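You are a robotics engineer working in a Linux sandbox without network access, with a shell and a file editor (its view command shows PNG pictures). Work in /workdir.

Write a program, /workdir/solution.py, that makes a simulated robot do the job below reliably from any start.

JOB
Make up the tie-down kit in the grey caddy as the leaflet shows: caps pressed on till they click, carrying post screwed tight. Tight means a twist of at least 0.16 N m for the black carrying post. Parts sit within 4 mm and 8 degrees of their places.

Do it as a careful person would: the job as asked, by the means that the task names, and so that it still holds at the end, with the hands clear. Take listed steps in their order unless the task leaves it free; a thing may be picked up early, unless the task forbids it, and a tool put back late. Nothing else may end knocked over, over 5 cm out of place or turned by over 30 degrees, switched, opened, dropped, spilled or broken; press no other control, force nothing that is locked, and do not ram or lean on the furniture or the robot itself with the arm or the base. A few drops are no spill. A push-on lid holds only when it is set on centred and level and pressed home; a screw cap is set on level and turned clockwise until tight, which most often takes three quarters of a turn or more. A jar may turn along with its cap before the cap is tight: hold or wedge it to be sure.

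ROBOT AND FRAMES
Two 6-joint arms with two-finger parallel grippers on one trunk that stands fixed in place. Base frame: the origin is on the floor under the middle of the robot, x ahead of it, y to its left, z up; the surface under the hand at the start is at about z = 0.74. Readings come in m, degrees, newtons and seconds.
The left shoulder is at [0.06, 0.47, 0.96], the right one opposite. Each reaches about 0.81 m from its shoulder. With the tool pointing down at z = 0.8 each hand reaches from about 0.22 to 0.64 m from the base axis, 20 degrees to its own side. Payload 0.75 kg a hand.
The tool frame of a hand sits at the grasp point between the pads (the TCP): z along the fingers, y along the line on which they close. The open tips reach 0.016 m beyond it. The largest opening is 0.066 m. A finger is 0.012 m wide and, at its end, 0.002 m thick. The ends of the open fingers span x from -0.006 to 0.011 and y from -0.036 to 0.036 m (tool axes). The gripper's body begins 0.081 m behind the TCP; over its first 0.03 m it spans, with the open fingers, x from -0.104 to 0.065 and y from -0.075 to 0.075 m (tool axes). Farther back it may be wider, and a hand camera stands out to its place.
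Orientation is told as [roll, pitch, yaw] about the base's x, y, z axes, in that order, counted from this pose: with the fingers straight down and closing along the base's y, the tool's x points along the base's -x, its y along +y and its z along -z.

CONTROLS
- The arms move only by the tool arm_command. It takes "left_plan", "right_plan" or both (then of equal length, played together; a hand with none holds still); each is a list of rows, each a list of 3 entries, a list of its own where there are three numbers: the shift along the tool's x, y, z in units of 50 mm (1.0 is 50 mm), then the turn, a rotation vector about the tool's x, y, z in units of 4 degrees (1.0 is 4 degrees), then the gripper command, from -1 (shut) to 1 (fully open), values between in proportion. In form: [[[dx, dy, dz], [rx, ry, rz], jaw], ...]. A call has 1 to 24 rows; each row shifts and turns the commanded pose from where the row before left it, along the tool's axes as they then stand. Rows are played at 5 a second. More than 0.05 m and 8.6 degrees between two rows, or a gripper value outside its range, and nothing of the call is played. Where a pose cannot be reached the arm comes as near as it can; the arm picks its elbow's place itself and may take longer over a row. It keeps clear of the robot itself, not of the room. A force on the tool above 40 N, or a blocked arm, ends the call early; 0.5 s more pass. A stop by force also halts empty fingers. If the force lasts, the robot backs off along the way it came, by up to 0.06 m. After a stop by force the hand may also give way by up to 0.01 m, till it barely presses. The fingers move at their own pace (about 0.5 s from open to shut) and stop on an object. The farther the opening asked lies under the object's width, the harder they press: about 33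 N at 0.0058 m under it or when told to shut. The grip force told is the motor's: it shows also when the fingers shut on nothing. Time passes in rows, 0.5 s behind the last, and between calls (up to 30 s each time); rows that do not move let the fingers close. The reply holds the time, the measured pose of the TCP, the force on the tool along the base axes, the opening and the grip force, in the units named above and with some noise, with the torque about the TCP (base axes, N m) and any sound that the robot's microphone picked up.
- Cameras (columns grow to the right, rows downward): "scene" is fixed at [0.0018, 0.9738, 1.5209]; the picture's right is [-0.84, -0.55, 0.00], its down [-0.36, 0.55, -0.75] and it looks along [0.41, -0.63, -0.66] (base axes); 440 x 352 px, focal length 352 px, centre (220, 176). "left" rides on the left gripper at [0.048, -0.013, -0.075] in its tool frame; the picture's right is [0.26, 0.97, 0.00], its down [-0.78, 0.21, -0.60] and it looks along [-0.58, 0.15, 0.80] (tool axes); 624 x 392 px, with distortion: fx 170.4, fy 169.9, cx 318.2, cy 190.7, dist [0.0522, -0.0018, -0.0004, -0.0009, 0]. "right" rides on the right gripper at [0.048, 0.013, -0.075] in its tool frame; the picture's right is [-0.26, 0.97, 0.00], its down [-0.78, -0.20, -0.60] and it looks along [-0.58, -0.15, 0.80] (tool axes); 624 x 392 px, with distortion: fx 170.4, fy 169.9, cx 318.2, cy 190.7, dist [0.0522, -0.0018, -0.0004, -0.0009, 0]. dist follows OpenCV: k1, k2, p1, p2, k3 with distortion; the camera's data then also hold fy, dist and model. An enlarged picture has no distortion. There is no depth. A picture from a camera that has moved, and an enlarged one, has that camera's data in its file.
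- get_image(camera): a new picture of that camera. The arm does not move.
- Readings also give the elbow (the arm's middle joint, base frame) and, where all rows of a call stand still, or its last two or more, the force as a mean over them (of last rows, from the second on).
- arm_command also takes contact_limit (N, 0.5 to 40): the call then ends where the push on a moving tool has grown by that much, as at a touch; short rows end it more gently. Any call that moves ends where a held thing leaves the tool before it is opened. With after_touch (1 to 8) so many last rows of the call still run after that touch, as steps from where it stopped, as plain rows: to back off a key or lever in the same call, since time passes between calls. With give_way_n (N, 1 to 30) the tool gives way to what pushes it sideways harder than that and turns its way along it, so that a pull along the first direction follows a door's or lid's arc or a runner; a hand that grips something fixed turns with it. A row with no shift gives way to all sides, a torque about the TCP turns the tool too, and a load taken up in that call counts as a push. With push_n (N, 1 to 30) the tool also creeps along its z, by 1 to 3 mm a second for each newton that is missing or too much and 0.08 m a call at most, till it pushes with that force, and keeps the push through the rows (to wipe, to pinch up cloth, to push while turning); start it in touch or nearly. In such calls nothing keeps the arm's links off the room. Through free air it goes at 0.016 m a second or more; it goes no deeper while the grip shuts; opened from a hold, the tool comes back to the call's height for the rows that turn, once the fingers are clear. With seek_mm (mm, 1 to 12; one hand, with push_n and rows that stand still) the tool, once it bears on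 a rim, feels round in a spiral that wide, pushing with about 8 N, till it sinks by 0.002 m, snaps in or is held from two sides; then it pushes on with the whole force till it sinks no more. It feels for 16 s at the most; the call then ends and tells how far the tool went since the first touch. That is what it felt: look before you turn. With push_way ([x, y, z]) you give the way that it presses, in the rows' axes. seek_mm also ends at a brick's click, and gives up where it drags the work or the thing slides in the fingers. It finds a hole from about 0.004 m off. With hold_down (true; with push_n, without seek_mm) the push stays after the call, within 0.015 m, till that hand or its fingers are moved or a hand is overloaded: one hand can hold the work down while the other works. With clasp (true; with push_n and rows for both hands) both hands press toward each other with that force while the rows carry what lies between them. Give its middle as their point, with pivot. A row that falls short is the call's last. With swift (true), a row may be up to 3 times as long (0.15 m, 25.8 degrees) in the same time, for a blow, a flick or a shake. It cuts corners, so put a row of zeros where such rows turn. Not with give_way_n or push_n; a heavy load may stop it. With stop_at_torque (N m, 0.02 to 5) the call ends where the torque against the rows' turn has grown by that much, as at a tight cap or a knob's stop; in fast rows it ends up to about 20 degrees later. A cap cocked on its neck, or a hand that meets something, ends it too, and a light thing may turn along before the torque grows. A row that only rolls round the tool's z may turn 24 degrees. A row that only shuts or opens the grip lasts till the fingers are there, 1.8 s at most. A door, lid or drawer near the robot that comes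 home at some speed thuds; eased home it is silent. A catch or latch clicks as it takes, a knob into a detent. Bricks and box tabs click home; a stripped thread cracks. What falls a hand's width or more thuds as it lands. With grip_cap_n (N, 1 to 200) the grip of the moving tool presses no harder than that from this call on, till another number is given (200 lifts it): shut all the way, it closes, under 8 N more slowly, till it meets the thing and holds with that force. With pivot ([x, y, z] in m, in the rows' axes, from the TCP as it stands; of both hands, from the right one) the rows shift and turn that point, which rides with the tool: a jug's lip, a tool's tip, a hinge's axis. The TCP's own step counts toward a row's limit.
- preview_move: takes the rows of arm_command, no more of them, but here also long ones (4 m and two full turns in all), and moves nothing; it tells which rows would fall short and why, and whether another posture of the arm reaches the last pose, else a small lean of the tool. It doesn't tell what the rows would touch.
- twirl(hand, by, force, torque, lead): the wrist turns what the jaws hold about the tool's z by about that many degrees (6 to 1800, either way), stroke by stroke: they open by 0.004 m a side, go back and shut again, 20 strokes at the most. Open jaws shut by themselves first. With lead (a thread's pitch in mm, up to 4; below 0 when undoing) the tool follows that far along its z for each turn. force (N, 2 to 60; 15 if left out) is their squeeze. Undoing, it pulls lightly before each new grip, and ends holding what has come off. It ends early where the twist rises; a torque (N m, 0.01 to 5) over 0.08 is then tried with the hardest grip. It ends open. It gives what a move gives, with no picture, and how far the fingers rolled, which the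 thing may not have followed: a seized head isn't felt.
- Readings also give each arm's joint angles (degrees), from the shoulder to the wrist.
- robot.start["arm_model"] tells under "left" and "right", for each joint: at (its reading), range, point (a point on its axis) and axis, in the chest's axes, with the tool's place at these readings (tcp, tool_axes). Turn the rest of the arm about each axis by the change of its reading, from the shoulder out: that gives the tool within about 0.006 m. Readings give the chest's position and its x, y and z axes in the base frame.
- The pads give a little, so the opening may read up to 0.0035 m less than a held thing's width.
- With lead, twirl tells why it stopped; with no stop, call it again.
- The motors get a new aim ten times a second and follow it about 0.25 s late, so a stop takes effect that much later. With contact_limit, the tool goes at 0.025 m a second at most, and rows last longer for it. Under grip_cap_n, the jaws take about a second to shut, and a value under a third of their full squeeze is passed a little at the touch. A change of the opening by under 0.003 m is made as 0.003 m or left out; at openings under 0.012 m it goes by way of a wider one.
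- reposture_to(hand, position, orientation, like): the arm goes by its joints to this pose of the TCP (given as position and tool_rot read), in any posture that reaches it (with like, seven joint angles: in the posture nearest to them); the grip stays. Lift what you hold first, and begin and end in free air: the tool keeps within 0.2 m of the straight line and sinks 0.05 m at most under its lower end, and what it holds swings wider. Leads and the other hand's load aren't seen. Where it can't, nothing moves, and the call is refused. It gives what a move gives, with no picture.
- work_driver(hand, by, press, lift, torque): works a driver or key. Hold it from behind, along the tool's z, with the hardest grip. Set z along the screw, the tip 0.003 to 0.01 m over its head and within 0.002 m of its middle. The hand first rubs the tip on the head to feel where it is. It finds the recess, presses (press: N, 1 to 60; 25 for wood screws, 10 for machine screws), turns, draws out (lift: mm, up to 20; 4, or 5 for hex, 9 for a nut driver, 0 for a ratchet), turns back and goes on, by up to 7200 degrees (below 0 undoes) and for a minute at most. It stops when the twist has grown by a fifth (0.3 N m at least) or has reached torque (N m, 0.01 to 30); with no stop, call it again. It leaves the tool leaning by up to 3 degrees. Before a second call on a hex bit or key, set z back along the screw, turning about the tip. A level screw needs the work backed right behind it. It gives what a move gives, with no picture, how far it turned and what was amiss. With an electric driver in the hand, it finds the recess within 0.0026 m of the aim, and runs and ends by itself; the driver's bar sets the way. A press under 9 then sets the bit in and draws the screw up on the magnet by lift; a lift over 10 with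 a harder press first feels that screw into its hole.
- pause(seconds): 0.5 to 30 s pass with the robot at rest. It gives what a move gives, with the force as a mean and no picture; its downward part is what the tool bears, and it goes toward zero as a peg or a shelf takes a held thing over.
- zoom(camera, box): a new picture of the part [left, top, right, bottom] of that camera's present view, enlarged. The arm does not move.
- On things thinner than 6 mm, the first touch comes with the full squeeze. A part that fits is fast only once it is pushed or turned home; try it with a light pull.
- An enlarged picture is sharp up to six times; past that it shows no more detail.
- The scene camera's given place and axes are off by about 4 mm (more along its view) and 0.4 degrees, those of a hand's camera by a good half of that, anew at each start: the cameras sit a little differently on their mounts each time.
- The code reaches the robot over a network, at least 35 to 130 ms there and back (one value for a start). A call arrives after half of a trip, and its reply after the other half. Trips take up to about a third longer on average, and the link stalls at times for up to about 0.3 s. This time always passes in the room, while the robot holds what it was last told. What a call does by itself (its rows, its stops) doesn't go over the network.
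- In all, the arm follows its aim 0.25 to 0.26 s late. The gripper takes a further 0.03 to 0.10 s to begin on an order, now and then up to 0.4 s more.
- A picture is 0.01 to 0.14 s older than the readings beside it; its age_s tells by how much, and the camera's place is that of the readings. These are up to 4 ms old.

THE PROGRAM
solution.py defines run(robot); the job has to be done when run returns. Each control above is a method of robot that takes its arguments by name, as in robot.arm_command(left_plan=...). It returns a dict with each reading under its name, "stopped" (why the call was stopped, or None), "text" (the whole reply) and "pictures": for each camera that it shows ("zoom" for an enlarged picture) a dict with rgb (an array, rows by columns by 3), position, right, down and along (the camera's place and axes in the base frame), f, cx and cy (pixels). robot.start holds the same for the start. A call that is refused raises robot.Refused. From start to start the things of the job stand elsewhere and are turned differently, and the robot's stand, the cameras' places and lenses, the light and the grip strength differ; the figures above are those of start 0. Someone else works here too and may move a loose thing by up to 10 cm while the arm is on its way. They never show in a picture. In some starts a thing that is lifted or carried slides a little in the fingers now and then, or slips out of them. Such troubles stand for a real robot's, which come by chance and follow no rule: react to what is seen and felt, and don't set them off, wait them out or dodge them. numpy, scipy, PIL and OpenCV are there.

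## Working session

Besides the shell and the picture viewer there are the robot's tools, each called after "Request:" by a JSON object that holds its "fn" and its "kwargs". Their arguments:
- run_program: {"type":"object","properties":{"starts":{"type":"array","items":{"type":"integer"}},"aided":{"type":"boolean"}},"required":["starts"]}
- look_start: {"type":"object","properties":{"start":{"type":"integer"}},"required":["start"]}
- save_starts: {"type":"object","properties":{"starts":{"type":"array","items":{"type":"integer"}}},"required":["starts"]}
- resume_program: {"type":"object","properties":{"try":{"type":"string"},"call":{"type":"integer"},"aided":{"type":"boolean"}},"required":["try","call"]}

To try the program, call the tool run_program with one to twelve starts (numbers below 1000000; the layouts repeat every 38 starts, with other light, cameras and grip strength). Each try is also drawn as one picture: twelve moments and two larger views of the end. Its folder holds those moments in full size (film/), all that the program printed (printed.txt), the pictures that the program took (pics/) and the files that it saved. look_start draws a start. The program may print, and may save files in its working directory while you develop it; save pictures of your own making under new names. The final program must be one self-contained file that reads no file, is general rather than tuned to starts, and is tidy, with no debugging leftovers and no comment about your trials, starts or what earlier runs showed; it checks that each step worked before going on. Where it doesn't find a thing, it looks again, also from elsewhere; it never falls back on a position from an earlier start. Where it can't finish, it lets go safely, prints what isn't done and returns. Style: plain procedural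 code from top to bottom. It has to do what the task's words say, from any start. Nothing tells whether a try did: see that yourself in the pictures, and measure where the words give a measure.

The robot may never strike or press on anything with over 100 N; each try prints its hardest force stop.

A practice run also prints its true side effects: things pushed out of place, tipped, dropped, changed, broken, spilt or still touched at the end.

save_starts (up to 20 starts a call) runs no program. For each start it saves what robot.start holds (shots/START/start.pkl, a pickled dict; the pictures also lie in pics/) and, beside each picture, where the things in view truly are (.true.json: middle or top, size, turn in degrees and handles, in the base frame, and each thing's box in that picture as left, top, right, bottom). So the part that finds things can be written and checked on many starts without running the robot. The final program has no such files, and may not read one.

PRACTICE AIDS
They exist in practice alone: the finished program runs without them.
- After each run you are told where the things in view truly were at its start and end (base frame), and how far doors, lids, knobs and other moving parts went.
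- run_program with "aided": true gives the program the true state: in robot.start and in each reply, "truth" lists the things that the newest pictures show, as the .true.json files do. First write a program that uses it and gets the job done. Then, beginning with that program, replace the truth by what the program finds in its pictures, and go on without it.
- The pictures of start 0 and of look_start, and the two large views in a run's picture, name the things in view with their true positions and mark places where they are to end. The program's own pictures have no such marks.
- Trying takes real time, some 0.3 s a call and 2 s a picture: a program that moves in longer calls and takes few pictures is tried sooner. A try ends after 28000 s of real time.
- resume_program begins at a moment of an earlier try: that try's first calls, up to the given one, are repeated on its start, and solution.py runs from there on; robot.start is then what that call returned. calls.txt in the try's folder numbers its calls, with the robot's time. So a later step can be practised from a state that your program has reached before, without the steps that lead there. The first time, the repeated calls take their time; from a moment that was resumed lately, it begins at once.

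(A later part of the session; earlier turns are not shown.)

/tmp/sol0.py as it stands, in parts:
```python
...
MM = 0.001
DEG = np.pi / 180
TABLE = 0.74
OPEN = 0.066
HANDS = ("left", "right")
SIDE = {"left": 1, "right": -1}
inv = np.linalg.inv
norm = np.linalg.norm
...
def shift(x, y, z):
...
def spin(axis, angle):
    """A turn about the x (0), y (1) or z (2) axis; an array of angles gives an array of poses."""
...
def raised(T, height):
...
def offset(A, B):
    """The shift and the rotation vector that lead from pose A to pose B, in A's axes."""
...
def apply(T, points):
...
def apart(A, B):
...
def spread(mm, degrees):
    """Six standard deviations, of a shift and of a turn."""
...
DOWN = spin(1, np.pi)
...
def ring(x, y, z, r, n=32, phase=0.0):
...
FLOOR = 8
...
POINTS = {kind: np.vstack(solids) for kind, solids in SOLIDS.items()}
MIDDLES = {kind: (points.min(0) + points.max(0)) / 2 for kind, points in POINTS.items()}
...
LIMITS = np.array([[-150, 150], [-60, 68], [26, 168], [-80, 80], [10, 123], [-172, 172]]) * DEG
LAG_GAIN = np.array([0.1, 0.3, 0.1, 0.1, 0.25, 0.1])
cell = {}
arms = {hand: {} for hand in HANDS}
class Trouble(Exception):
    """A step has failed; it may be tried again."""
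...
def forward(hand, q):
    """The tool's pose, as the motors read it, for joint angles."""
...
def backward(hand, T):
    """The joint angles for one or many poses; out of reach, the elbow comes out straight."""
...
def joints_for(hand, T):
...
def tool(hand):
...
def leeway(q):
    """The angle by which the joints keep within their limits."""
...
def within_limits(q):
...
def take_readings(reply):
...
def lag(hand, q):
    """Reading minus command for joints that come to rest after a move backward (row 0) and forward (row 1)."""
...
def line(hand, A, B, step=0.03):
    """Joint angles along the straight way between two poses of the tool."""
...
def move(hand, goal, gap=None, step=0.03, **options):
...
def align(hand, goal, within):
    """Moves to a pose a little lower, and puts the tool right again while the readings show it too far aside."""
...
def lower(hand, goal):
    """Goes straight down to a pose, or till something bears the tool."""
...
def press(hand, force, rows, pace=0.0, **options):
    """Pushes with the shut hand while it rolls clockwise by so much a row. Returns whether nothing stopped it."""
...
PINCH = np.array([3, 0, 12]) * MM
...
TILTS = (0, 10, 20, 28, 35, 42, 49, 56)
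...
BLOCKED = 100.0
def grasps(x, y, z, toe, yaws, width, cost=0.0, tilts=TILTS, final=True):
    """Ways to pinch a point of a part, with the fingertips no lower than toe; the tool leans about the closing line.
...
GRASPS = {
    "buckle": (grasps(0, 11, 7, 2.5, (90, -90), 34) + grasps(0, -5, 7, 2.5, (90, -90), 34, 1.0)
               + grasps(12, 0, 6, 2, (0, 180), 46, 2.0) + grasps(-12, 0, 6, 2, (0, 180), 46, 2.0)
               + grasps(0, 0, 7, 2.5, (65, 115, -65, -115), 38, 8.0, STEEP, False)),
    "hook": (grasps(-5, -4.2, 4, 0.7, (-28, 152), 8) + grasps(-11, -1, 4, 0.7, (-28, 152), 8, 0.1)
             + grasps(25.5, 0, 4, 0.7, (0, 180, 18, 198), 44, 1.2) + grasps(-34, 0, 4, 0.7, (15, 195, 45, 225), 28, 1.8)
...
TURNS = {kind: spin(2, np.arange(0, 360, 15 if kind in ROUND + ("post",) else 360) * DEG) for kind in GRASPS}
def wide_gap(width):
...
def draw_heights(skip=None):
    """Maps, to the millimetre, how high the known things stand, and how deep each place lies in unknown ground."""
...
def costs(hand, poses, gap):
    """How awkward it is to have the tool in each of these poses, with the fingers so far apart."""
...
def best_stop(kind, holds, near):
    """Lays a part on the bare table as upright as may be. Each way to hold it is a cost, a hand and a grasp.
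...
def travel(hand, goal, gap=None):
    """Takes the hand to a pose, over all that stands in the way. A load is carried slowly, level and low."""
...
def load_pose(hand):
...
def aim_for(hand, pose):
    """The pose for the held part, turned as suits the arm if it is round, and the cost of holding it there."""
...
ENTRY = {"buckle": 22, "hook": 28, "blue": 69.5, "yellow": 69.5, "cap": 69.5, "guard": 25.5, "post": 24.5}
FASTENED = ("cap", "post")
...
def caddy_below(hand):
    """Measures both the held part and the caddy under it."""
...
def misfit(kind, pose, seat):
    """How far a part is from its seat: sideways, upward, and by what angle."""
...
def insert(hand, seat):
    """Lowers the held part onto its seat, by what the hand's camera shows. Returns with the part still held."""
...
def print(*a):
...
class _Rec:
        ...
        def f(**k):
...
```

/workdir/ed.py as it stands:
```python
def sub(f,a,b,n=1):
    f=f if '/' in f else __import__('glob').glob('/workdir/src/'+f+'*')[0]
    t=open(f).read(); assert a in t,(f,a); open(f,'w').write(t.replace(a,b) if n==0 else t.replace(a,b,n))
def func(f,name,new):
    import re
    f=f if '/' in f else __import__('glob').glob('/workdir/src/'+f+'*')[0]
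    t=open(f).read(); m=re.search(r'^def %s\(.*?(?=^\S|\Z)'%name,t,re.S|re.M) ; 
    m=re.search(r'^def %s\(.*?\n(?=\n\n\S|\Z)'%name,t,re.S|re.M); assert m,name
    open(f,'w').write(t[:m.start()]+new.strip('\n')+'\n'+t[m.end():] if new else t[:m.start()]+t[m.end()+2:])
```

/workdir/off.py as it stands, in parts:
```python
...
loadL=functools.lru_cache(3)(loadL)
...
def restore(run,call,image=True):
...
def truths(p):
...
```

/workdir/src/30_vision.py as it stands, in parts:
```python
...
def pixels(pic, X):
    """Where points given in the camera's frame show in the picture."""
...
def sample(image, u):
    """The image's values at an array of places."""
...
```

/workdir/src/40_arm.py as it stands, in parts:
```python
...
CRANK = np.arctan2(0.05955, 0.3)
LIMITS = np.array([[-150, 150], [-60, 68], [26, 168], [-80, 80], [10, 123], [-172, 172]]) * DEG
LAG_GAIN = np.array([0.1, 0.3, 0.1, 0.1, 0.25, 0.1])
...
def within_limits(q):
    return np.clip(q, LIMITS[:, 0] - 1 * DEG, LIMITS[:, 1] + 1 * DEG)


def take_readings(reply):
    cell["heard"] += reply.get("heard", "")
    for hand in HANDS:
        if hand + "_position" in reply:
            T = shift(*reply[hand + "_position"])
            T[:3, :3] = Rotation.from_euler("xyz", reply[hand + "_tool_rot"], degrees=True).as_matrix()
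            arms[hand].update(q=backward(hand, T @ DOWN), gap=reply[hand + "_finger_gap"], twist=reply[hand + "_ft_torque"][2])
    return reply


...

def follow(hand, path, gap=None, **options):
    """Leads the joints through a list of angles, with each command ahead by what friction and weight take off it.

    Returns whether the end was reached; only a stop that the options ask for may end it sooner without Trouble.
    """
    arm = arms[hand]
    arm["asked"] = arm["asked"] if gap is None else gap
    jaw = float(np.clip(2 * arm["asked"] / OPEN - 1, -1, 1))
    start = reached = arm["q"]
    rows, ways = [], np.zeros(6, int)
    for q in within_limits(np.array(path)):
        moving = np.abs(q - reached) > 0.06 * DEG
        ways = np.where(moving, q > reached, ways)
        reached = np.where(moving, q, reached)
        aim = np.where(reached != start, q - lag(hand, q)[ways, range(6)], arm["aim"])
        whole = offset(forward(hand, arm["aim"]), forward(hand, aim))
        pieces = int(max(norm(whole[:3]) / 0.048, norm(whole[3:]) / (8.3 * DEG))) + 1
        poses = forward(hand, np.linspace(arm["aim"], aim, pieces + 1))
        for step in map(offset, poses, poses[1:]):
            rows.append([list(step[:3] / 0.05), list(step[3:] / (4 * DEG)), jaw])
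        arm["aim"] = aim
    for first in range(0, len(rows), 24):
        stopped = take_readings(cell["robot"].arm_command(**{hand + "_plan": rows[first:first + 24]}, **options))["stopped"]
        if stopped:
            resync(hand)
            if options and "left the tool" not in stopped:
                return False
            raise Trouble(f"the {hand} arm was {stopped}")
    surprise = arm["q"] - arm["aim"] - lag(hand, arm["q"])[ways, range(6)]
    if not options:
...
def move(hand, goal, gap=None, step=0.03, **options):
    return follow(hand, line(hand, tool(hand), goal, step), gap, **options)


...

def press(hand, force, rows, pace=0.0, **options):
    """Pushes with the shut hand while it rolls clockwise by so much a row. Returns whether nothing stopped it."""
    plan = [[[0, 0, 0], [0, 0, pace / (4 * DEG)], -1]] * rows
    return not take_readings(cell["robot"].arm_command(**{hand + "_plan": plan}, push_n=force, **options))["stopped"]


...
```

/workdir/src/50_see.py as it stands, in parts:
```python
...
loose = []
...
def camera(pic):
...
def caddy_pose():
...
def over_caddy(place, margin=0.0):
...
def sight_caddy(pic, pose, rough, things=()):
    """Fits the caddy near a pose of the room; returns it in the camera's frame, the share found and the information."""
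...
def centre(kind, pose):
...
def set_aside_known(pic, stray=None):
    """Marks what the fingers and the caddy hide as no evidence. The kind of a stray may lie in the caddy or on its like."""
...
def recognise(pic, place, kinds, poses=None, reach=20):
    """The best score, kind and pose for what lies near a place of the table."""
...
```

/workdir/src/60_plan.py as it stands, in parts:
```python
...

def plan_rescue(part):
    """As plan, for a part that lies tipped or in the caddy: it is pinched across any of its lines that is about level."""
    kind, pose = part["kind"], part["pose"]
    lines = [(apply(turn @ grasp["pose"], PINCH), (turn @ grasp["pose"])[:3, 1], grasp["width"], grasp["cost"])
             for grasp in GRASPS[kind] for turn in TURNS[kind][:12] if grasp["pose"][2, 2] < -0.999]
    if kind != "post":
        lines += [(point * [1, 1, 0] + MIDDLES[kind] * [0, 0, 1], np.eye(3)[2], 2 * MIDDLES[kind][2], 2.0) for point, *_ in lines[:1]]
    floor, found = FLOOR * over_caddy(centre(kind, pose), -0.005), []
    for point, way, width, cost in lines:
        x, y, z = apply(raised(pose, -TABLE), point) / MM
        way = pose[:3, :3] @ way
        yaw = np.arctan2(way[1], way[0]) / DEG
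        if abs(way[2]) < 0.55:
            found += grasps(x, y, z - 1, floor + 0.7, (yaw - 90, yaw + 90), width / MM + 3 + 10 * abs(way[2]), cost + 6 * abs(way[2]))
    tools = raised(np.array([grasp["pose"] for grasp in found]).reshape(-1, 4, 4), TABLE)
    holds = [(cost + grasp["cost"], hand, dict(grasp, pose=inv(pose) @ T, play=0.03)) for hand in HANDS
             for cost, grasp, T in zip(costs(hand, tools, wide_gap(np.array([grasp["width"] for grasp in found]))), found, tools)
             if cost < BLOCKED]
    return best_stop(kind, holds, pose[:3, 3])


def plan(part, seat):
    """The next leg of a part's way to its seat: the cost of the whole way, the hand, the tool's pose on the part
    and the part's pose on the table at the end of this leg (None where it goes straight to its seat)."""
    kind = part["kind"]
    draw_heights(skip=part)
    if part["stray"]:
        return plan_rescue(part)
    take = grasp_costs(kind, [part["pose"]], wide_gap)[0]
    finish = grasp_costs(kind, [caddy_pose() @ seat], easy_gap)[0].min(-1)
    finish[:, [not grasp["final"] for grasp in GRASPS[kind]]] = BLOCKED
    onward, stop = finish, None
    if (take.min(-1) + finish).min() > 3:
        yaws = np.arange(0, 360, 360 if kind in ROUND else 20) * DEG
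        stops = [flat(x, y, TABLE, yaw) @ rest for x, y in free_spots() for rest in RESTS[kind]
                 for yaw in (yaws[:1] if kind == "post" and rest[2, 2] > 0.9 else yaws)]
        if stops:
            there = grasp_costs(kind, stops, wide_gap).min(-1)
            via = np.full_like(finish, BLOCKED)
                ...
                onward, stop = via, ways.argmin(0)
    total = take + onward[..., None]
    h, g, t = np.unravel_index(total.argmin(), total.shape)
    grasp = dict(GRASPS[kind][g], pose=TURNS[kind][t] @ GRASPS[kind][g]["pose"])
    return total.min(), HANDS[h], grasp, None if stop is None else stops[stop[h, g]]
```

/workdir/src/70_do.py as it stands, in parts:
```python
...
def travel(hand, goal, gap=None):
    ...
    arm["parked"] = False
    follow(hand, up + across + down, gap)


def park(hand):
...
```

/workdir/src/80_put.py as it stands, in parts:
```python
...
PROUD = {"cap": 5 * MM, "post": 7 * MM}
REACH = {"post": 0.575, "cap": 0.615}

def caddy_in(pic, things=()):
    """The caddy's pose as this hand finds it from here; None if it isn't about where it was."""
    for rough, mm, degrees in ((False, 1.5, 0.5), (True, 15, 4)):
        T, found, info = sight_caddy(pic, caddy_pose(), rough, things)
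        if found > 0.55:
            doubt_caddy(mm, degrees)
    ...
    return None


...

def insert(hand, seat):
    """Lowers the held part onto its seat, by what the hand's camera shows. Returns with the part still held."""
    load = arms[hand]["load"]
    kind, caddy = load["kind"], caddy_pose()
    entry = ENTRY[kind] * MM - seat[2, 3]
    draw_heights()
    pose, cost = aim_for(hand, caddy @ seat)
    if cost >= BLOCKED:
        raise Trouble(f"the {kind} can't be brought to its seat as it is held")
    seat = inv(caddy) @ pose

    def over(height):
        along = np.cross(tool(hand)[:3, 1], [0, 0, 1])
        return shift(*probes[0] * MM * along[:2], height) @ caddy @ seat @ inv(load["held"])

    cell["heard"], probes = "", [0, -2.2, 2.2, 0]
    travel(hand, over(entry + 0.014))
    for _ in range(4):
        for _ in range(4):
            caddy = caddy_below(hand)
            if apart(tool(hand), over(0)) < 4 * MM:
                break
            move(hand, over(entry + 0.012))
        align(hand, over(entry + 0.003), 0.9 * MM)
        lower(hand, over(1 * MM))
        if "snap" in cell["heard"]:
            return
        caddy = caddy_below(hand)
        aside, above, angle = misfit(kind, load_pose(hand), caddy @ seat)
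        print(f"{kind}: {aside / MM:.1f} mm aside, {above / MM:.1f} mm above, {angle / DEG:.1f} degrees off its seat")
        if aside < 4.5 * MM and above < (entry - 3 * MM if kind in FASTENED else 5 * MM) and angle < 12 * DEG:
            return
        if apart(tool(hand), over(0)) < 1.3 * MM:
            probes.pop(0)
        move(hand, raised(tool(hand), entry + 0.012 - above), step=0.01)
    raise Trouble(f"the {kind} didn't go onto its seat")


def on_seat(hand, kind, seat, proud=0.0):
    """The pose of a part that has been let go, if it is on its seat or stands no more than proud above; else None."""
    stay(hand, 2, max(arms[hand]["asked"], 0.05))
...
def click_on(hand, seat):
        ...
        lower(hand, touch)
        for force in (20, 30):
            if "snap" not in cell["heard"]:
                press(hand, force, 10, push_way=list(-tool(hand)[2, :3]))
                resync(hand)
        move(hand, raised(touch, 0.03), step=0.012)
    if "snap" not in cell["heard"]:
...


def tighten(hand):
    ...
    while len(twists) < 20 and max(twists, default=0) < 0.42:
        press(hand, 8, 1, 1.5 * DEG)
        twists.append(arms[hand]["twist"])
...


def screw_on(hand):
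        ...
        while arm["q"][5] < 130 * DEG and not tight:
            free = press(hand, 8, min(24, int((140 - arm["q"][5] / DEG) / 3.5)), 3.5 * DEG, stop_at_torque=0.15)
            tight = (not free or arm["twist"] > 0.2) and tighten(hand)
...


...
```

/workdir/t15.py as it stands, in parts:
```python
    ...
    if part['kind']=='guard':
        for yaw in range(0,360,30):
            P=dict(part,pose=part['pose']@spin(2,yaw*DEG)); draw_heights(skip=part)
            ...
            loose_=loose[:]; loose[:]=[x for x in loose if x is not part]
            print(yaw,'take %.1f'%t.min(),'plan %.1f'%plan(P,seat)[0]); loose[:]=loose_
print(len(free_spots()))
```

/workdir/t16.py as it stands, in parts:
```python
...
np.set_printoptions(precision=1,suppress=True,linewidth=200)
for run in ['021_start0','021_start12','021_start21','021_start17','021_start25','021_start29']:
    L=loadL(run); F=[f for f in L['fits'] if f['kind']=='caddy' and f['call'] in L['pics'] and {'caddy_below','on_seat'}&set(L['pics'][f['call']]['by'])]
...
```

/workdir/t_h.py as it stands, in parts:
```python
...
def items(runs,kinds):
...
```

View /workdir/v/a.png

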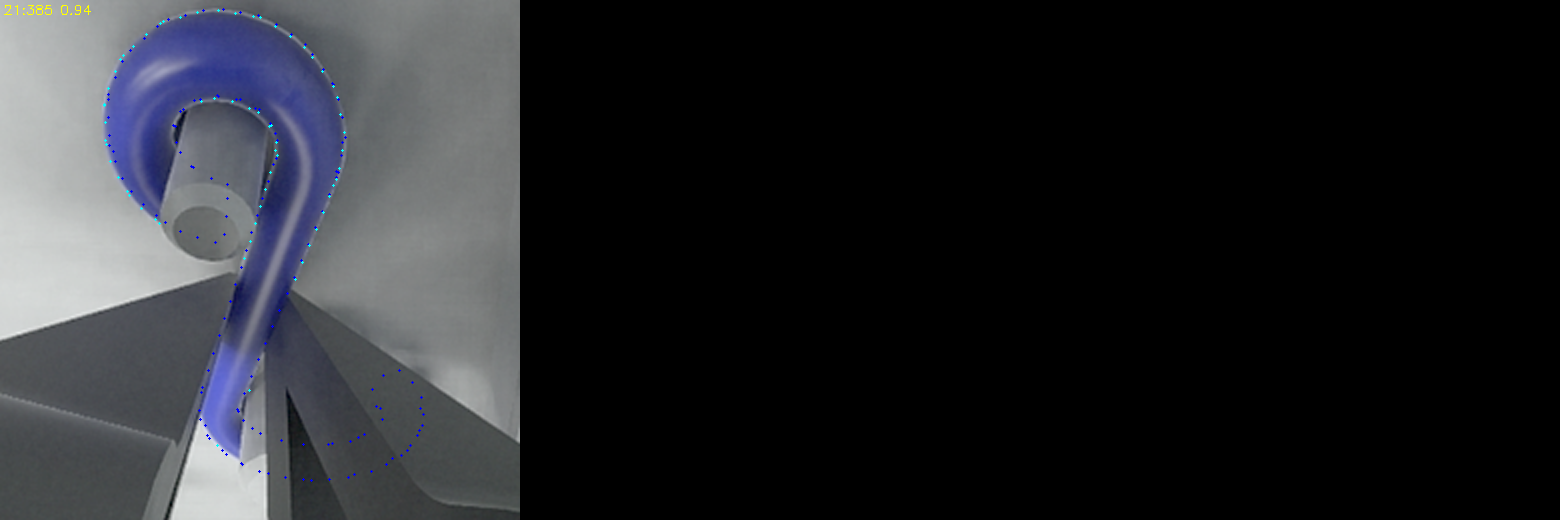

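```bash
cd /workdir && python3 - <<'E'
from ed import *
# --- arm: resync to a given posture, raw commands, position-controlled pressing
func('40','resync','''
def resync(hand, q=None):
    """Commands joint angles outright, by default those that the arm has, so that the command is known again."""
    q = arms[hand]["aim"] = arms[hand]["q"] if q is None else q
    T = forward(hand, q)
    like = np.insert(q * [-SIDE[hand], 1, 1, -SIDE[hand], 1, -SIDE[hand]], 2, 0) / DEG
    angles = Rotation.from_matrix((T @ DOWN)[:3, :3]).as_euler("xyz", degrees=True)
    with suppress(cell["robot"].Refused):
        take_readings(cell["robot"].reposture_to(hand=hand, position=list(T[:3, 3]), orientation=list(angles), like=list(like)))


def command(hand, aims, **options):
    """Plays a list of commanded joint angles as rows. Returns why that was stopped, or None."""
    arm, rows = arms[hand], []
    jaw = float(np.clip(2 * arm["asked"] / OPEN - 1, -1, 1))
    for aim in aims:
        whole = offset(forward(hand, arm["aim"]), forward(hand, aim))
        pieces = int(max(norm(whole[:3]) / 0.048, norm(whole[3:]) / (8.3 * DEG))) + 1
        poses = forward(hand, np.linspace(arm["aim"], aim, pieces + 1))
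        rows += [[list(step[:3] / 0.05), list(step[3:] / (4 * DEG)), jaw] for step in map(offset, poses, poses[1:])]
        arm["aim"] = aim
    for first in range(0, len(rows), 24):
        stopped = take_readings(cell["robot"].arm_command(**{hand + "_plan": rows[first:first + 24]}, **options))["stopped"]
        if stopped:
            resync(hand)
            return stopped
    return None
''')
func('40','follow','''
def follow(hand, path, gap=None, **options):
    """Leads the joints through a list of angles, with each command ahead by what friction and weight take off it.

    Only a stop that the options ask for may end it sooner without Trouble.
    """
    arm = arms[hand]
    arm["asked"] = arm["asked"] if gap is None else gap
    start = reached = arm["q"]
    aims, ways = [], np.zeros(6, int)
    for q in within_limits(np.array(path)):
        moving = np.abs(q - reached) > 0.06 * DEG
        ways = np.where(moving, q > reached, ways)
        reached = np.where(moving, q, reached)
        aims.append(np.where(reached != start, q - lag(hand, q)[ways, range(6)], arm["aim"]))
    stopped = command(hand, aims, **options)
    if stopped and (not options or "left the tool" in stopped):
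        raise Trouble(f"the {hand} arm was {stopped}")
    if not options:
        surprise = arm["q"] - arm["aim"] - lag(hand, arm["q"])[ways, range(6)]
        arm["lag"][ways, range(6)] += LAG_GAIN * np.clip(surprise, -0.5 * DEG, 0.5 * DEG) * (reached != start)
''')
sub('40','''def press(hand, force, rows, pace=0.0, **options):
    """Pushes with the shut hand while it rolls clockwise by so much a row. Returns whether nothing stopped it."""
    plan = [[[0, 0, 0], [0, 0, pace / (4 * DEG)], -1]] * rows
    return not take_readings(cell["robot"].arm_command(**{hand + "_plan": plan}, push_n=force, **options))["stopped"]
''','''def wind(hand, rows, pace, **options):
    """Pushes lightly with the shut hand while it rolls clockwise by so much a row. Returns whether nothing stopped it."""
    plan = [[[0, 0, 0], [0, 0, pace / (4 * DEG)], -1]] * rows
    return not take_readings(cell["robot"].arm_command(**{hand + "_plan": plan}, push_n=8, **options))["stopped"]


def bear_down(hand, touch):
    """Presses down ever harder, till a snap is heard; each step also takes back what the joints have given sideways."""
    arm = arms[hand]
    for _ in range(30):
        if "snap" in cell["heard"] or arm["borne"] > 36 or tool(hand)[2, 3] < touch[2, 3] - 10 * MM:
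            return
        goal = raised(touch, tool(hand)[2, 3] - touch[2, 3] - 1.2 * MM)
        if command(hand, [arm["aim"] + 0.8 * (joints_for(hand, goal) - arm["q"])]):
            return
''')
sub('40','''            arms[hand].update(q=backward(hand, T @ DOWN), gap=reply[hand + "_finger_gap"], twist=reply[hand + "_ft_torque"][2])''',
'''            arms[hand].update(q=backward(hand, T @ DOWN), gap=reply[hand + "_finger_gap"],
                              borne=reply[hand + "_force"][2], twist=reply[hand + "_ft_torque"][2])''')
sub('40','''    return follow(hand, line(hand, tool(hand), goal, step), gap, **options)''','''    follow(hand, line(hand, tool(hand), goal, step), gap, **options)''')
sub('70','''    follow(hand, up + across + down, gap)
''','''    follow(hand, up + across + down, gap)
    resync(hand, arm["aim"])
''')
sub('80','press(hand, 8, 1, 1.5 * DEG)','wind(hand, 1, 1.5 * DEG)')
sub('80','free = press(hand, 8, min(24','free = wind(hand, min(24')
sub('80','''        for force in (20, 30):
            if "snap" not in cell["heard"]:
                press(hand, force, 10, push_way=list(-tool(hand)[2, :3]))
                resync(hand)
''','''        bear_down(hand, touch)
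''')
# --- caddy sighting
sub('80','''    for rough, mm, degrees in ((False, 1.5, 0.5), (True, 15, 4)):
        T, found, info = sight_caddy(pic, caddy_pose(), rough, things)
        if found > 0.55:''','''    for rough, enough, mm, degrees in ((False, 0.55, 1.5, 0.5), (True, 0.65, 15, 4), (False, 0.42, 0, 0)):
        T, found, info = sight_caddy(pic, caddy_pose(), rough, things)
        if found > enough:''')
E
grep -n "misses" src/*.py
```

```text
src/50_see.py:344:    doubts = sum(kind == part["kind"] and norm(place - there) < 0.03 for kind, there in cell["misses"])
src/75_take.py:43:    cell["misses"].append((kind, centre(kind, part["pose"])))
src/90_run.py:6:    cell.update(robot=robot, heard="", misses=[], state=np.zeros(33), covariance=np.diag(np.r_[ERROR_SPREAD, ERROR_SPREAD, 0, 0, 0] ** 2))
```

```bash
cd /workdir && python3 - <<'E'
from ed import *
func('80','insert','''
def insert(hand, seat):
    """Lowers the held part onto its seat, by what the hand's camera shows. Returns with the part still held.

    Where it is blocked though the hand was on the spot, the next try is made a little to one side.
    """
    load = arms[hand]["load"]
    kind, caddy = load["kind"], caddy_pose()
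    entry, foot = ENTRY[kind] * MM - seat[2, 3], POINTS[kind][POINTS[kind][:, 2] < 0.6 * MM]
    draw_heights()
    pose, cost = aim_for(hand, caddy @ seat)
    seat = inv(caddy) @ pose

    def over(height):
        across = tool(hand)[:3, 1]
        x, y, _ = np.array(probes[0]) * MM @ [np.cross(across, [0, 0, 1]), across]
        goal = shift(x, y, height) @ caddy @ seat @ inv(load["held"])
        if cost >= BLOCKED or leeway(joints_for(hand, goal)) < -3 * DEG:
            raise Trouble(f"the {kind} can't be brought to its seat as it is held")
        return goal

    cell["heard"], probes = "", list(PROBES)
    travel(hand, over(entry + 0.014))
    for _ in PROBES:
        for _ in range(4):
            caddy = caddy_below(hand)
            if apart(tool(hand), over(0)) < 4 * MM:
                break
            move(hand, over(entry + 0.012))
        align(hand, over(entry + 0.003), 0.9 * MM)
        lower(hand, over(1 * MM))
        if "snap" in cell["heard"]:
            return
        on_the_spot = apart(tool(hand), over(0)) < 1.5 * MM
        caddy = caddy_below(hand)
        aside, above, angle = misfit(kind, load_pose(hand), caddy @ seat)
        heights = apply(inv(caddy @ seat) @ load_pose(hand), foot)[:, 2]
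        print(f"{kind}: {aside / MM:.1f} mm aside, {above / MM:.1f} mm above, {angle / DEG:.1f} degrees off its seat")
        guided = above < entry - 3 * MM if kind in FASTENED else above < 5 * MM or heights.max() < min(entry - 4.5 * MM, 12 * MM)
        if guided and aside < 4.5 * MM and angle < 12 * DEG:
            return
        probes = probes[on_the_spot:]
        move(hand, raised(tool(hand), entry + 0.012 - heights.min()), step=0.01)
    raise Trouble(f"the {kind} didn't go onto its seat")
''')
sub('80','''REACH = {''','''PROBES = ((0, 0), (-2.2, 0), (2.2, 0), (0, -1.8), (0, 1.8), (0, 0))
REACH = {''')
func('60','plan_rescue','''
def plan_rescue(part):
    """As plan, for a part that lies tipped, in the caddy or far off: it is pinched across any line that is about level."""
    kind, pose = part["kind"], part["pose"]
    lines = [(apply(turn @ grasp["pose"], PINCH + [along, 0, 0]), (turn @ grasp["pose"])[:3, 1], grasp["width"], grasp["cost"] + 100 * abs(along))
             for grasp in GRASPS[kind] for turn in TURNS[kind][:12] if grasp["pose"][2, 2] < -0.999
             for along in ((0, -0.01, 0.01) if kind == "guard" else (0,))]
    if kind != "post":
        lines += [(point * [1, 1, 0] + MIDDLES[kind] * [0, 0, 1], np.eye(3)[2], 2 * MIDDLES[kind][2], 2.0) for point, *_ in lines[:1]]
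    floor, found = FLOOR * over_caddy(centre(kind, pose), -0.005), []
    for point, way, width, cost in lines:
        x, y, z = apply(raised(pose, -TABLE), point) / MM
        way = pose[:3, :3] @ way
        for skew in (0, -15, 15, -30, 30) * int(abs(way[2]) < 0.55):
            yaw = np.arctan2(way[1], way[0]) / DEG + skew
            found += grasps(x, y, z - 1, floor + 0.7, (yaw - 90, yaw + 90), width / MM + 3 + 10 * abs(way[2]) + abs(skew) / 10,
                            cost + 6 * abs(way[2]) + abs(skew) / 4, TILTS + (63,))
    tools = raised(np.array([grasp["pose"] for grasp in found]).reshape(-1, 4, 4), TABLE)
    holds = [(cost + grasp["cost"], hand, dict(grasp, pose=inv(pose) @ T, play=0.03)) for hand in HANDS
             for cost, grasp, T in zip(costs(hand, tools, wide_gap(np.array([grasp["width"] for grasp in found]))), found, tools)
             if cost < BLOCKED]
    return best_stop(kind, sorted(holds, key=lambda hold: hold[0])[:300], pose[:3, 3])
''')
sub('60','''    total = take + onward[..., None]
''','''    total = take + onward[..., None]
    if total.min() >= BLOCKED:
        return plan_rescue(part)
''')
E
sed -i 's/range(0,360,30)/range(0,360,20)/; s/print(yaw,/t0=time.time(); r=plan(P,seat); print(yaw,"%.1fs"%(time.time()-t0),r[1],r[3] is not None and r[3][:3,3]\/MM,/' t15.py; python3 t15.py
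```

```text
guard [792.9 591.2 762.5] -160.00000000000003 0.7741508459926265 1.0
0 1.6s left [504.    2.  741.8] take 100.0 plan 11.2
20 1.3s left [452.    4.3 745.5] take 100.0 plan 18.6
40 1.1s left [324. -16. 740.] take 7.1 plan 16.5
60 1.0s left [380. -16. 740.] take 4.5 plan 11.8
80 1.1s left False take 3.8 plan 7.0
100 1.2s left [352. -64. 740.] take 8.0 plan 18.6
120 1.4s left False take 100.0 plan 100.0
140 1.3s left False take 100.0 plan 100.0
160 1.2s left [380. -16. 740.] take 4.6 plan 11.6
180 1.2s left [380. -16. 740.] take 3.6 plan 9.2
200 1.2s left [380. -16. 740.] take 7.0 plan 16.3
220 1.2s left [380. -16. 740.] take 9.0 plan 19.2
240 1.4s left [555.    1.7 742.2] take 100.0 plan 13.8
260 1.1s left [380. -16. 740.] take 4.0 plan 9.8
280 1.1s left [452.   0. 740.] take 7.8 plan 17.2
300 1.1s left [380. -16. 740.] take 7.5 plan 16.5
320 1.1s left [324. -16. 740.] take 7.3 plan 16.7
340 1.4s left [352. -64. 740.] take 4.0 plan 10.3
post [352.3  96.4 758.3] 180.0 0.7631942524580391 6.123233995736766e-17
16
```

```bash
cd /workdir && cat > t17.py <<'E'
exec(open('off.py').read())
np.set_printoptions(precision=1,suppress=True,linewidth=200)
restore('021_start29',630,False)
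part=loose[0]; part['pose']=part['pose']@spin(2,120*DEG); draw_heights(skip=part)
_c=costs
def costs(hand,poses,gap):
    r=_c(hand,poses,gap)
    if hand=='left' and len(poses)>1000:
        q=joints_for(hand,poses); lw=np.minimum(leeway(q),leeway(joints_for(hand,raised(poses,.04))))
        for i in np.argsort(-lw)[:8]: print(lw[i]/DEG,q[i]/DEG,r[i],poses[i][:3,3]/MM,np.arccos(-poses[i][2,2])/DEG)
    return r
print(plan_rescue(part)[0]); print(arms['left']['errors']/np.r_[MM,MM,MM,[DEG]*6,spread(1,1)])
E
python3 t17.py; python3 - <<'E'
import pickle
s=pickle.load(open('/workdir/shots/0/start.pkl','rb'))
for j in s['arm_model']['left']['joints'] if 'joints' in s['arm_model']['left'] else s['arm_model']['left'].items(): print(j)
E
```

```text
-0.6667858326197709 [  3.5  68.7  46.1  54.1  18.4 116.4] 100.0 [787.5 564.3 776.2] 55.99999999999999
-0.6667858326197709 [  3.5  68.7  46.1  54.1  18.4 116.4] 100.0 [787.5 564.3 776.2] 55.99999999999999
-0.8445382492917014 [  3.6  68.8  44.9  52.2  19.  -61.4] 100.0 [790.7 565.4 781.2] 56.000000000000014
-0.8445382492917014 [  3.6  68.8  44.9  52.2  19.  -61.4] 100.0 [790.7 565.4 781.2] 56.000000000000014
-2.9224949717838893 [  4.2  70.9  41.3  47.3  19.6 123.9] 100.0 [793.9 571.9 776.2] 55.99999999999999
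-2.9224949717838893 [  4.2  70.9  41.3  47.3  19.6 123.9] 100.0 [793.9 571.9 776.2] 55.99999999999999
-3.1632475982199666 [  3.9  71.2  36.6  29.   28.5 141.7] 100.0 [788.1 564.5 777.6] 48.99999999999999
-3.1632475982199666 [  3.9  71.2  36.6  29.   28.5 141.7] 100.0 [788.1 564.5 777.6] 48.99999999999999
100.0
[-1.6  1.8 -0.5  0.   0.1 -0.5 -2.2 -1.2  3.3 -0.6 -0.6  0.8  0.1  0.1  0.2]
('at', [59.59, 8.18, 0.01, 74.38, 0.05, 98.04, 59.47])
('range', [[-175.0, 175.0], [-104.0, 70.0], [0.0, 0.0], [2.0, 178.0], [-175.0, 175.0], [-105.0, 126.0], [-175.0, 175.0]])
('point', [[0.06, 0.47, -0.048], [0.06, 0.47, 0.0], [0.06, 0.47, 0.0], [0.1115, 0.3823, 0.2885], [0.2119, 0.2113, 0.3144], [0.2621, 0.1258, 0.3273], [0.2614, 0.1267, 0.2226]])
('axis', [[0.0, 0.0, -1.0], [0.8624, 0.5063, 0.0], [0.0, 0.0, 0.0], [0.8624, 0.5063, 0.0], [-0.502, 0.8551, -0.1295], [0.8624, 0.5062, -0.0008], [0.006, -0.0086, 0.9999]])
('slides', [False, False, False, False, False, False, False])
('tcp', [0.2609, 0.1275, 0.1276])
('tool_axes', [[-1.0, 0.0013, 0.0052], [0.0013, 1.0, 0.0086], [-0.0052, 0.0086, -0.9999]])
```

```bash
cd /workdir && python3 - <<'E'
from ed import *
sub('40','[-60, 68]','[-60, 69.3]')
sub('40','LIMITS[:, 0] - 1 * DEG, LIMITS[:, 1] + 1 * DEG','LIMITS[:, 0] - 0.6 * DEG, LIMITS[:, 1] + 0.6 * DEG')
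sub('60','''    lines = [(apply(turn @ grasp["pose"], PINCH + [along, 0, 0]), (turn @ grasp["pose"])[:3, 1], grasp["width"], grasp["cost"] + 100 * abs(along))
             for grasp in GRASPS[kind] for turn in TURNS[kind][:12] if grasp["pose"][2, 2] < -0.999
             for along in ((0, -0.01, 0.01) if kind == "guard" else (0,))]
''','''    slides = np.array([(0, 0, 0)] + [(-10, 0, -5), (10, 0, -5)] * (kind == "guard")) * MM
    lines = [(apply(turn @ grasp["pose"], PINCH + slide), (turn @ grasp["pose"])[:3, 1], grasp["width"], grasp["cost"] + slide.any())
             for grasp in GRASPS[kind] if grasp["pose"][2, 2] < -0.999 for turn in TURNS[kind][:12] for slide in slides]
''')
E
sed -i 's/range(0,360,20)/range(0,360,10)/' t15.py; python3 t15.py | awk '{printf "%s:%s ", $1, $NF}'
```

```text
guard:1.0 0:9.7 10:13.2 20:16.3 30:16.7 40:15.5 50:15.1 60:6.9 70:6.7 80:6.9 90:12.6 100:18.5 110:19.6 120:18.3 130:17.3 140:18.2 150:18.1 160:9.4 170:9.6 180:9.0 190:9.4 200:15.3 210:16.1 220:18.2 230:17.4 240:12.4 250:8.6 260:9.7 270:9.5 280:12.6 290:16.1 300:16.2 310:16.6 320:16.5 330:10.2 340:9.9 350:10.6 post:6.123233995736766e-17 16:16 
```

```bash
cd /workdir && cat x/drop.py; ls x; cat > t18.py <<'E'
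exec(open('off.py').read())
import glob
for d in sorted(glob.glob('runs/019*')+glob.glob('runs/02*')):
    run=d[5:]
    try: L=loadL(run)
    except Exception: continue
    seen={}
    for c,P in L.get('pics',{}).items():
        if P['load']: continue
        for t in truths(dict(truth=L['calls'][c-1][2].get('truth'))):
            if t[3]>40 and t[0] in('buckle','hook','blue','yellow','guard'): seen.setdefault((t[0],tuple((t[1]*50).round()),round(t[3]/20)),[]).append((c,P['by'][-1][:7],(t[1]*1000).round(),t[3]))
    for k,v in seen.items(): print(run,k[0],v[0][2],v[0][3],[(c,b) for c,b,_,_ in v][:6])
E
python3 t18.py; grep -h "stray? cap" runs/0[12]*/out.txt | head -20
```

```text
_insert = insert
_done = set()
def insert(hand, seat):
    load = arms[hand]['load']
    if len(seated) in _done: return _insert(hand, seat)
    _done.add(len(seated)); rng = np.random.default_rng(int(cell['state'][30] * 1e6) + len(seated))
    draw_heights(); pose = aim_for(hand, caddy_pose() @ seat)[0]
    goal = shift(*rng.uniform(-.05, .05, 2), 0.08 - seat[2, 3]) @ pose @ inv(load['held'])
    travel(hand, goal); stay(hand, 3, min(OPEN, load['width'] + .012)); stay(hand, 3, 0.0)
    print('DROPPED', load['kind'], centre(load['kind'], inv(caddy_pose()) @ load_pose(hand)) / MM)
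    raise Trouble('dropped')
def trial(robot):
    SEATS[:] = [SEATS[i] for i in (1, 4, 8, 10, 12, 14, 18)]
    global missing
    full = {'buckle': 3, 'hook': 3, 'blue': 1, 'yellow': 1, 'cap': 1, 'guard': 3, 'post': 0}
    _m = missing
    missing = lambda kind: _m(kind) + full[kind]
    _run(robot)
drop.py
lag.py
leaf.py
log.py
t1.py
t2.py
019_start14 buckle [442. 428. 763.] 90 [(109, 'look_ne'), (112, 'look_ne'), (115, 'look_ne'), (118, 'look_ne'), (120, 'on_seat'), (123, 'inspect')]
019_start14 yellow [591. 324. 776.] 48 [(422, 'look_ne'), (425, 'look_ne'), (428, 'look_ne'), (431, 'look_ne'), (433, 'on_seat'), (436, 'inspect')]
019_start14 guard [304. 269. 747.] 90 [(562, 'look_ne'), (565, 'look_ne'), (568, 'look_ne'), (571, 'look_ne'), (573, 'on_seat'), (577, 'inspect')]
019_start14 guard [242. 236. 744.] 90 [(600, 'inspect'), (617, 'look_ne'), (620, 'look_ne'), (623, 'look_ne'), (626, 'inspect'), (653, 'on_seat')]
019_start15 buckle [219. 377. 747.] 180 [(133, 'look_ne'), (136, 'look_ne'), (139, 'look_ne'), (142, 'look_ne'), (145, 'look_ne'), (148, 'look_ne')]
019_start15 hook [335. 663. 758.] 90 [(357, 'look_ne'), (360, 'look_ne'), (363, 'look_ne'), (367, 'inspect')]
019_start15 guard [373. 229. 769.] 90 [(670, 'look_ne'), (673, 'look_ne'), (676, 'look_ne'), (679, 'look_ne'), (681, 'on_seat'), (684, 'inspect')]
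019_start15 guard [358. 229. 769.] 90 [(696, 'look_ne'), (699, 'look_ne'), (702, 'look_ne'), (705, 'look_ne'), (707, 'on_seat'), (710, 'inspect')]
019_start15 buckle [202. 397. 747.] 180 [(1016, 'on_seat'), (1022, 'look_ne'), (1025, 'look_ne'), (1028, 'look_ne'), (1031, 'look_ne'), (1034, 'look_ne')]
019_start3 blue [440. 278. 770.] 155 [(262, 'look_ne'), (265, 'look_ne'), (268, 'look_ne'), (271, 'look_ne'), (273, 'on_seat'), (276, 'inspect')]
019_start3 blue [574. 140. 752.] 180 [(301, 'look_ne'), (304, 'look_ne'), (307, 'look_ne'), (310, 'inspect'), (332, 'on_seat'), (335, 'inspect')]
019_start3 yellow [412. 343. 775.] 45 [(349, 'look_ne'), (352, 'look_ne'), (355, 'look_ne'), (358, 'look_ne'), (360, 'on_seat'), (363, 'inspect')]
019_start3 guard [208. 124. 761.] 90 [(637, 'inspect'), (643, 'look_ne'), (646, 'look_ne'), (649, 'look_ne'), (652, 'inspect'), (658, 'look_ne')]
019_start7 buckle [572. 243. 764.] 147 [(108, 'look_ne'), (111, 'look_ne'), (114, 'look_ne'), (117, 'look_ne'), (119, 'on_seat'), (122, 'inspect')]
019_start7 buckle [571. 226. 766.] 108 [(163, 'on_seat'), (166, 'inspect'), (182, 'look_ne'), (185, 'look_ne'), (188, 'look_ne'), (191, 'look_ne')]
019_start7 buckle [570. 227. 766.] 104 [(321, 'look_ne'), (324, 'look_ne'), (327, 'look_ne'), (330, 'look_ne'), (332, 'on_seat'), (335, 'inspect')]
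019_start7 buckle [567. 230. 765.] 90 [(565, 'inspect'), (636, 'inspect'), (707, 'inspect'), (775, 'inspect'), (845, 'inspect'), (915, 'inspect')]
019_start7 buckle [567. 229. 765.] 90 [(984, 'inspect'), (1055, 'inspect'), (1124, 'inspect')]
#505 779s   stray? cap 0.37 [593.7 320.8 764.4] lean 75 in []
#576 1089s   stray? cap 0.67 [414.  453.2 764.4] lean 75 in []
#431 719s   stray? cap 0.80 [354.  283.7 763. ] lean 90 in []
#404 656s   stray? cap 0.84 [447.9 193.7 764.6] lean 60 in []
```

```bash
cd /workdir && cat > t19.py <<'E'
exec(open('off.py').read())
ims=[]
def crop(run,c,X,R=60):
    p=restore(run,c); u=np.clip(pixels(p,apply(inv(camera(p)),np.array(X))).astype(int),[R,R],[624-R,388-R])
    im=cv2.resize(p['rgb'][u[1]-R:u[1]+R,u[0]-R:u[0]+R],(250,250),interpolation=cv2.INTER_CUBIC)[...,::-1].copy(); cv2.putText(im,f"{run}:{p['call']}",(3,14),0,.45,(0,255,255),1); ims.append(im)
for c in (133,136,139,142,145,148): crop('019_start15',c,[.219,.377,.747],40)
for run in ('021_start0','021_start17','021_start25'):
    L=loadL(run)
    for k in ('cap','buckle'):
        c=[c for c,P in L['pics'].items() if P['part'] and P['part']['kind']==k][0]; crop(run,c,L['pics'][c]['point'],90)
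cv2.imwrite('v/a.png',np.vstack([np.hstack(ims[:6]),np.hstack(ims[6:])]))
E
python3 t19.py; grep -n "cap" runs/019_start*/out.txt runs/020*/out.txt | grep -v "plan\|let go" | cut -c6-130 | grep -v survey | head -50
```

```text
019_start14/out.txt:79:#488 763s DROPPED cap [-144.6  -14.5   90.7]
019_start14/out.txt:82:#505 779s   stray? cap 0.37 [593.7 320.8 764.4] lean 75 in []
019_start14/out.txt:85:#527 813s cap: 0.3 mm aside, 3.0 mm above, 0.2 degrees off its seat
019_start15/out.txt:101:#559 1070s DROPPED cap [-95.2  40.3  85.4]
019_start15/out.txt:104:#576 1089s   stray? cap 0.67 [414.  453.2 764.4] lean 75 in []
019_start15/out.txt:114:#634 1176s cap: 0.5 mm aside, 2.5 mm above, 0.2 degrees off its seat
019_start3/out.txt:63:#414 698s DROPPED cap [-49.4  16.6  85.6]
019_start3/out.txt:66:#431 719s   stray? cap 0.80 [354.  283.7 763. ] lean 90 in []
019_start3/out.txt:75:#486 812s cap: 0.7 mm aside, 2.5 mm above, 0.3 degrees off its seat
019_start7/out.txt:66:#387 636s DROPPED cap [-93.   39.2  85.3]
019_start7/out.txt:69:#404 656s   stray? cap 0.84 [447.9 193.7 764.6] lean 60 in []
019_start7/out.txt:74:#440 711s cap: 3.7 mm aside, 12.9 mm above, 1.0 degrees off its seat
019_start7/out.txt:75:#450 720s cap: 6.6 mm aside, 11.8 mm above, 1.5 degrees off its seat
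019_start7/out.txt:76:#460 729s cap: 3.3 mm aside, 12.4 mm above, 1.4 degrees off its seat
019_start7/out.txt:77:#470 738s cap: 5.6 mm aside, 12.1 mm above, 1.6 degrees off its seat
019_start7/out.txt:78:#471 740s the cap didn't go onto its seat
019_start7/out.txt:81:#511 789s cap: 4.3 mm aside, 12.9 mm above, 1.3 degrees off its seat
019_start7/out.txt:82:#520 797s cap: 1.5 mm aside, 12.8 mm above, 0.3 degrees off its seat
019_start7/out.txt:83:#529 804s cap: 1.9 mm aside, 12.9 mm above, 0.5 degrees off its seat
019_start7/out.txt:84:#540 814s cap: 3.6 mm aside, 12.8 mm above, 1.4 degrees off its seat
019_start7/out.txt:85:#541 815s the cap didn't go onto its seat
019_start7/out.txt:88:#584 868s cap: 0.9 mm aside, 12.8 mm above, 0.1 degrees off its seat
019_start7/out.txt:89:#594 876s cap: 0.4 mm aside, 12.7 mm above, 0.8 degrees off its seat
019_start7/out.txt:90:#603 883s cap: 1.7 mm aside, 12.7 mm above, 0.5 degrees off its seat
019_start7/out.txt:91:#613 892s cap: 2.3 mm aside, 12.7 mm above, 0.4 degrees off its seat
019_start7/out.txt:92:#614 894s the cap didn't go onto its seat
019_start7/out.txt:95:#653 942s cap: 2.1 mm aside, 13.0 mm above, 0.5 degrees off its seat
019_start7/out.txt:96:#664 952s cap: 2.4 mm aside, 13.0 mm above, 0.8 degrees off its seat
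019_start7/out.txt:97:#673 959s cap: 3.1 mm aside, 13.0 mm above, 0.8 degrees off its seat
019_start7/out.txt:98:#684 969s cap: 4.3 mm aside, 13.0 mm above, 1.3 degrees off its seat
019_start7/out.txt:99:#685 970s the cap didn't go onto its seat
019_start7/out.txt:102:#723 1016s cap: 3.0 mm aside, 13.0 mm above, 1.1 degrees off its seat
019_start7/out.txt:103:#734 1026s cap: 2.7 mm aside, 12.9 mm above, 0.7 degrees off its seat
019_start7/out.txt:104:#743 1033s cap: 3.0 mm aside, 12.9 mm above, 0.8 degrees off its seat
019_start7/out.txt:105:#752 1040s cap: 1.6 mm aside, 12.7 mm above, 0.3 degrees off its seat
019_start7/out.txt:106:#753 1041s the cap didn't go onto its seat
019_start7/out.txt:109:#793 1088s cap: 3.1 mm aside, 13.0 mm above, 0.9 degrees off its seat
019_start7/out.txt:110:#802 1096s cap: 5.1 mm aside, 12.8 mm above, 1.4 degrees off its seat
019_start7/out.txt:111:#811 1103s cap: 3.6 mm aside, 12.9 mm above, 1.0 degrees off its seat
019_start7/out.txt:112:#822 1113s cap: 3.7 mm aside, 12.8 mm above, 1.0 degrees off its seat
019_start7/out.txt:113:#823 1114s the cap didn't go onto its seat
019_start7/out.txt:116:#862 1162s cap: 4.5 mm aside, 12.7 mm above, 1.1 degrees off its seat
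019_start7/out.txt:117:#872 1171s cap: 3.5 mm aside, 12.7 mm above, 1.1 degrees off its seat
019_start7/out.txt:118:#881 1179s cap: 4.6 mm aside, 12.8 mm above, 1.1 degrees off its seat
019_start7/out.txt:119:#892 1188s cap: 1.4 mm aside, 12.8 mm above, 0.2 degrees off its seat
019_start7/out.txt:120:#893 1189s the cap didn't go onto its seat
019_start7/out.txt:123:#931 1235s cap: 4.3 mm aside, 12.9 mm above, 1.3 degrees off its seat
019_start7/out.txt:124:#940 1243s cap: 2.7 mm aside, 12.8 mm above, 1.1 degrees off its seat
019_start7/out.txt:125:#951 1253s cap: 4.4 mm aside, 12.7 mm above, 1.5 degrees off its seat
019_start7/out.txt:126:#960 1260s cap: 2.1 mm aside, 12.8 mm above, 1.0 degrees off its seat
```

View /workdir/v/a.png

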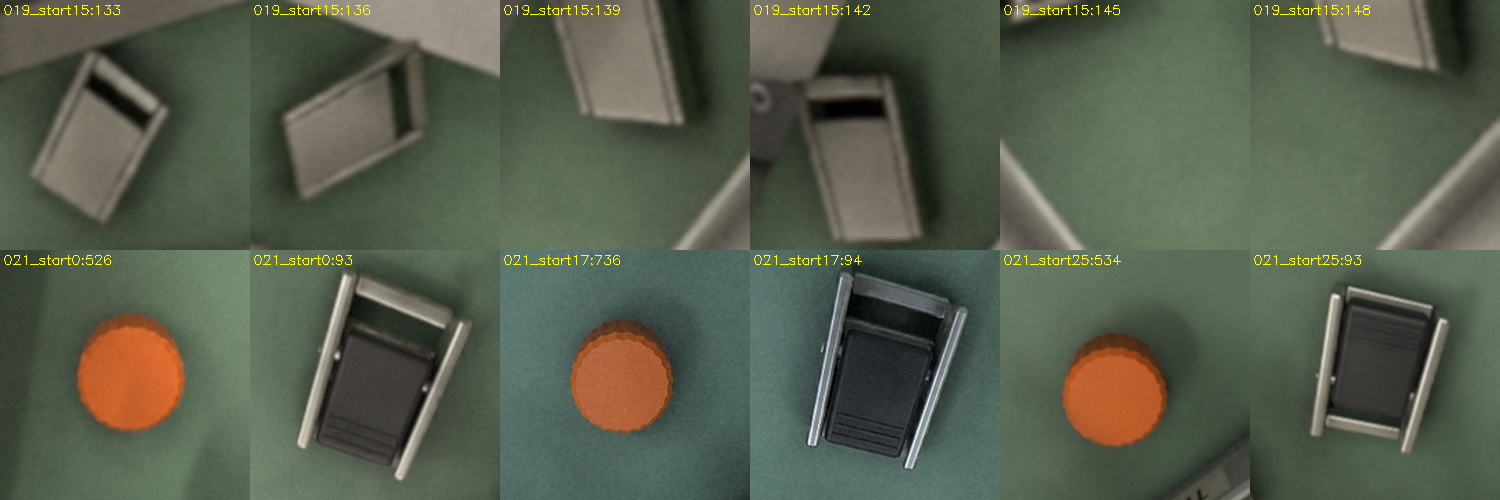

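```bash
cd /workdir && grep -c "left the" runs/02[1]*/out.txt runs/018*/out.txt; grep -h "left the\|thud" runs/021*/out.txt | cut -c1-150; cat > t20.py <<'E'
exec(open('off.py').read())
def lum(p,T,pts): return np.median(sample(p['smooth'],pixels(p,apply(T,pts))[None])[0].sum(-1))
R={'cap':[],'buckle':[]}
for run in ['021_start0','021_start1','021_start12','021_start21','021_start17','021_start25','021_start29','021_start37','019_start7','019_start15','019_start3']:
    L=loadL(run)
    for c,P in L.get('pics',{}).items():
        if P['part'] and P['part']['kind'] in R and not P['part']['stray']:
            F=[f for f in L['fits'] if f['call']==c]
            if not F: continue
            p=restore(run,c); T=F[-1]['T']; k=P['part']['kind']
            if k=='cap': r=lum(p,T,ring(0,0,14.5,2,8))/lum(p,T,ring(0,0,14.5,9,16))
            else: r=lum(p,T,ring(0,-3,12.5,6,12))/arms[p['hand']]['mat'].sum()
            R[k].append(round(float(r),2))
for k in R: print(k,sorted(R[k]))
for c in (133,136,142):
    p=restore('019_start15',c); s,_,pose=recognise((set_aside_known(p),p)[1],np.array([.219,.377,.747]),['buckle']); print(s,lum(p,inv(camera(p))@pose,ring(0,0,12.5,6,12))/arms[p['hand']]['mat'].sum())
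E
python3 t20.py
```

```text
runs/021_start0/out.txt:0
runs/021_start1/out.txt:0
runs/021_start12/out.txt:0
runs/021_start17/out.txt:0
runs/021_start21/out.txt:0
runs/021_start25/out.txt:0
runs/021_start29/out.txt:0
runs/021_start37/out.txt:0
runs/018_start0/out.txt:2
runs/018_start12/out.txt:4
runs/018_start15/out.txt:0
runs/018_start21/out.txt:0
runs/018_start25/out.txt:2
runs/018_start29/out.txt:0
#1763 2616s    ! arm_command {'heard': 'thud, thud, thud', 'stopped in row 4 (right hand)': "the force on the tool changed by as much as was asked; th
cap [0.34, 0.36, 0.37, 0.37, 0.37, 0.37, 0.38, 0.42, 0.42, 0.43, 0.43, 0.96, 0.98, 0.98, 0.99, 0.99, 0.99, 0.99, 0.99, 0.99, 0.99, 1.0, 1.0, 1.0, 1.0, 1.01, 1.01, 1.01, 1.01, 1.01, 1.01, 1.02, 1.02, 1.04]
buckle [0.24, 0.28, 0.34, 0.35, 0.35, 0.37, 0.37, 0.37, 0.38, 0.39, 0.39, 0.4, 0.4, 0.41, 0.41, 0.42, 0.42, 0.42, 0.43, 0.43, 0.43, 0.44, 0.44, 0.44, 0.45, 0.45, 0.46, 0.46, 0.47, 0.47, 0.47, 0.47, 0.47, 0.47, 0.47, 0.47, 0.48, 0.49, 0.49, 0.5, 0.5, 0.5, 0.51, 0.52, 0.52, 0.53, 0.53, 0.54, 0.54, 0.54, 0.54, 0.54, 0.55, 0.56, 0.57, 0.57, 0.57, 0.57, 0.58, 0.58, 0.59, 0.6, 0.6, 0.6, 0.61, 0.61, 0.61, 0.61, 0.61, 0.63, 0.64, 0.66, 0.67, 0.67, 0.68, 0.68, 0.76, 0.78, 0.78, 0.82]
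0.7573623 1.0981809
0.7351115 1.0321385
0.5781456 0.98128194
```

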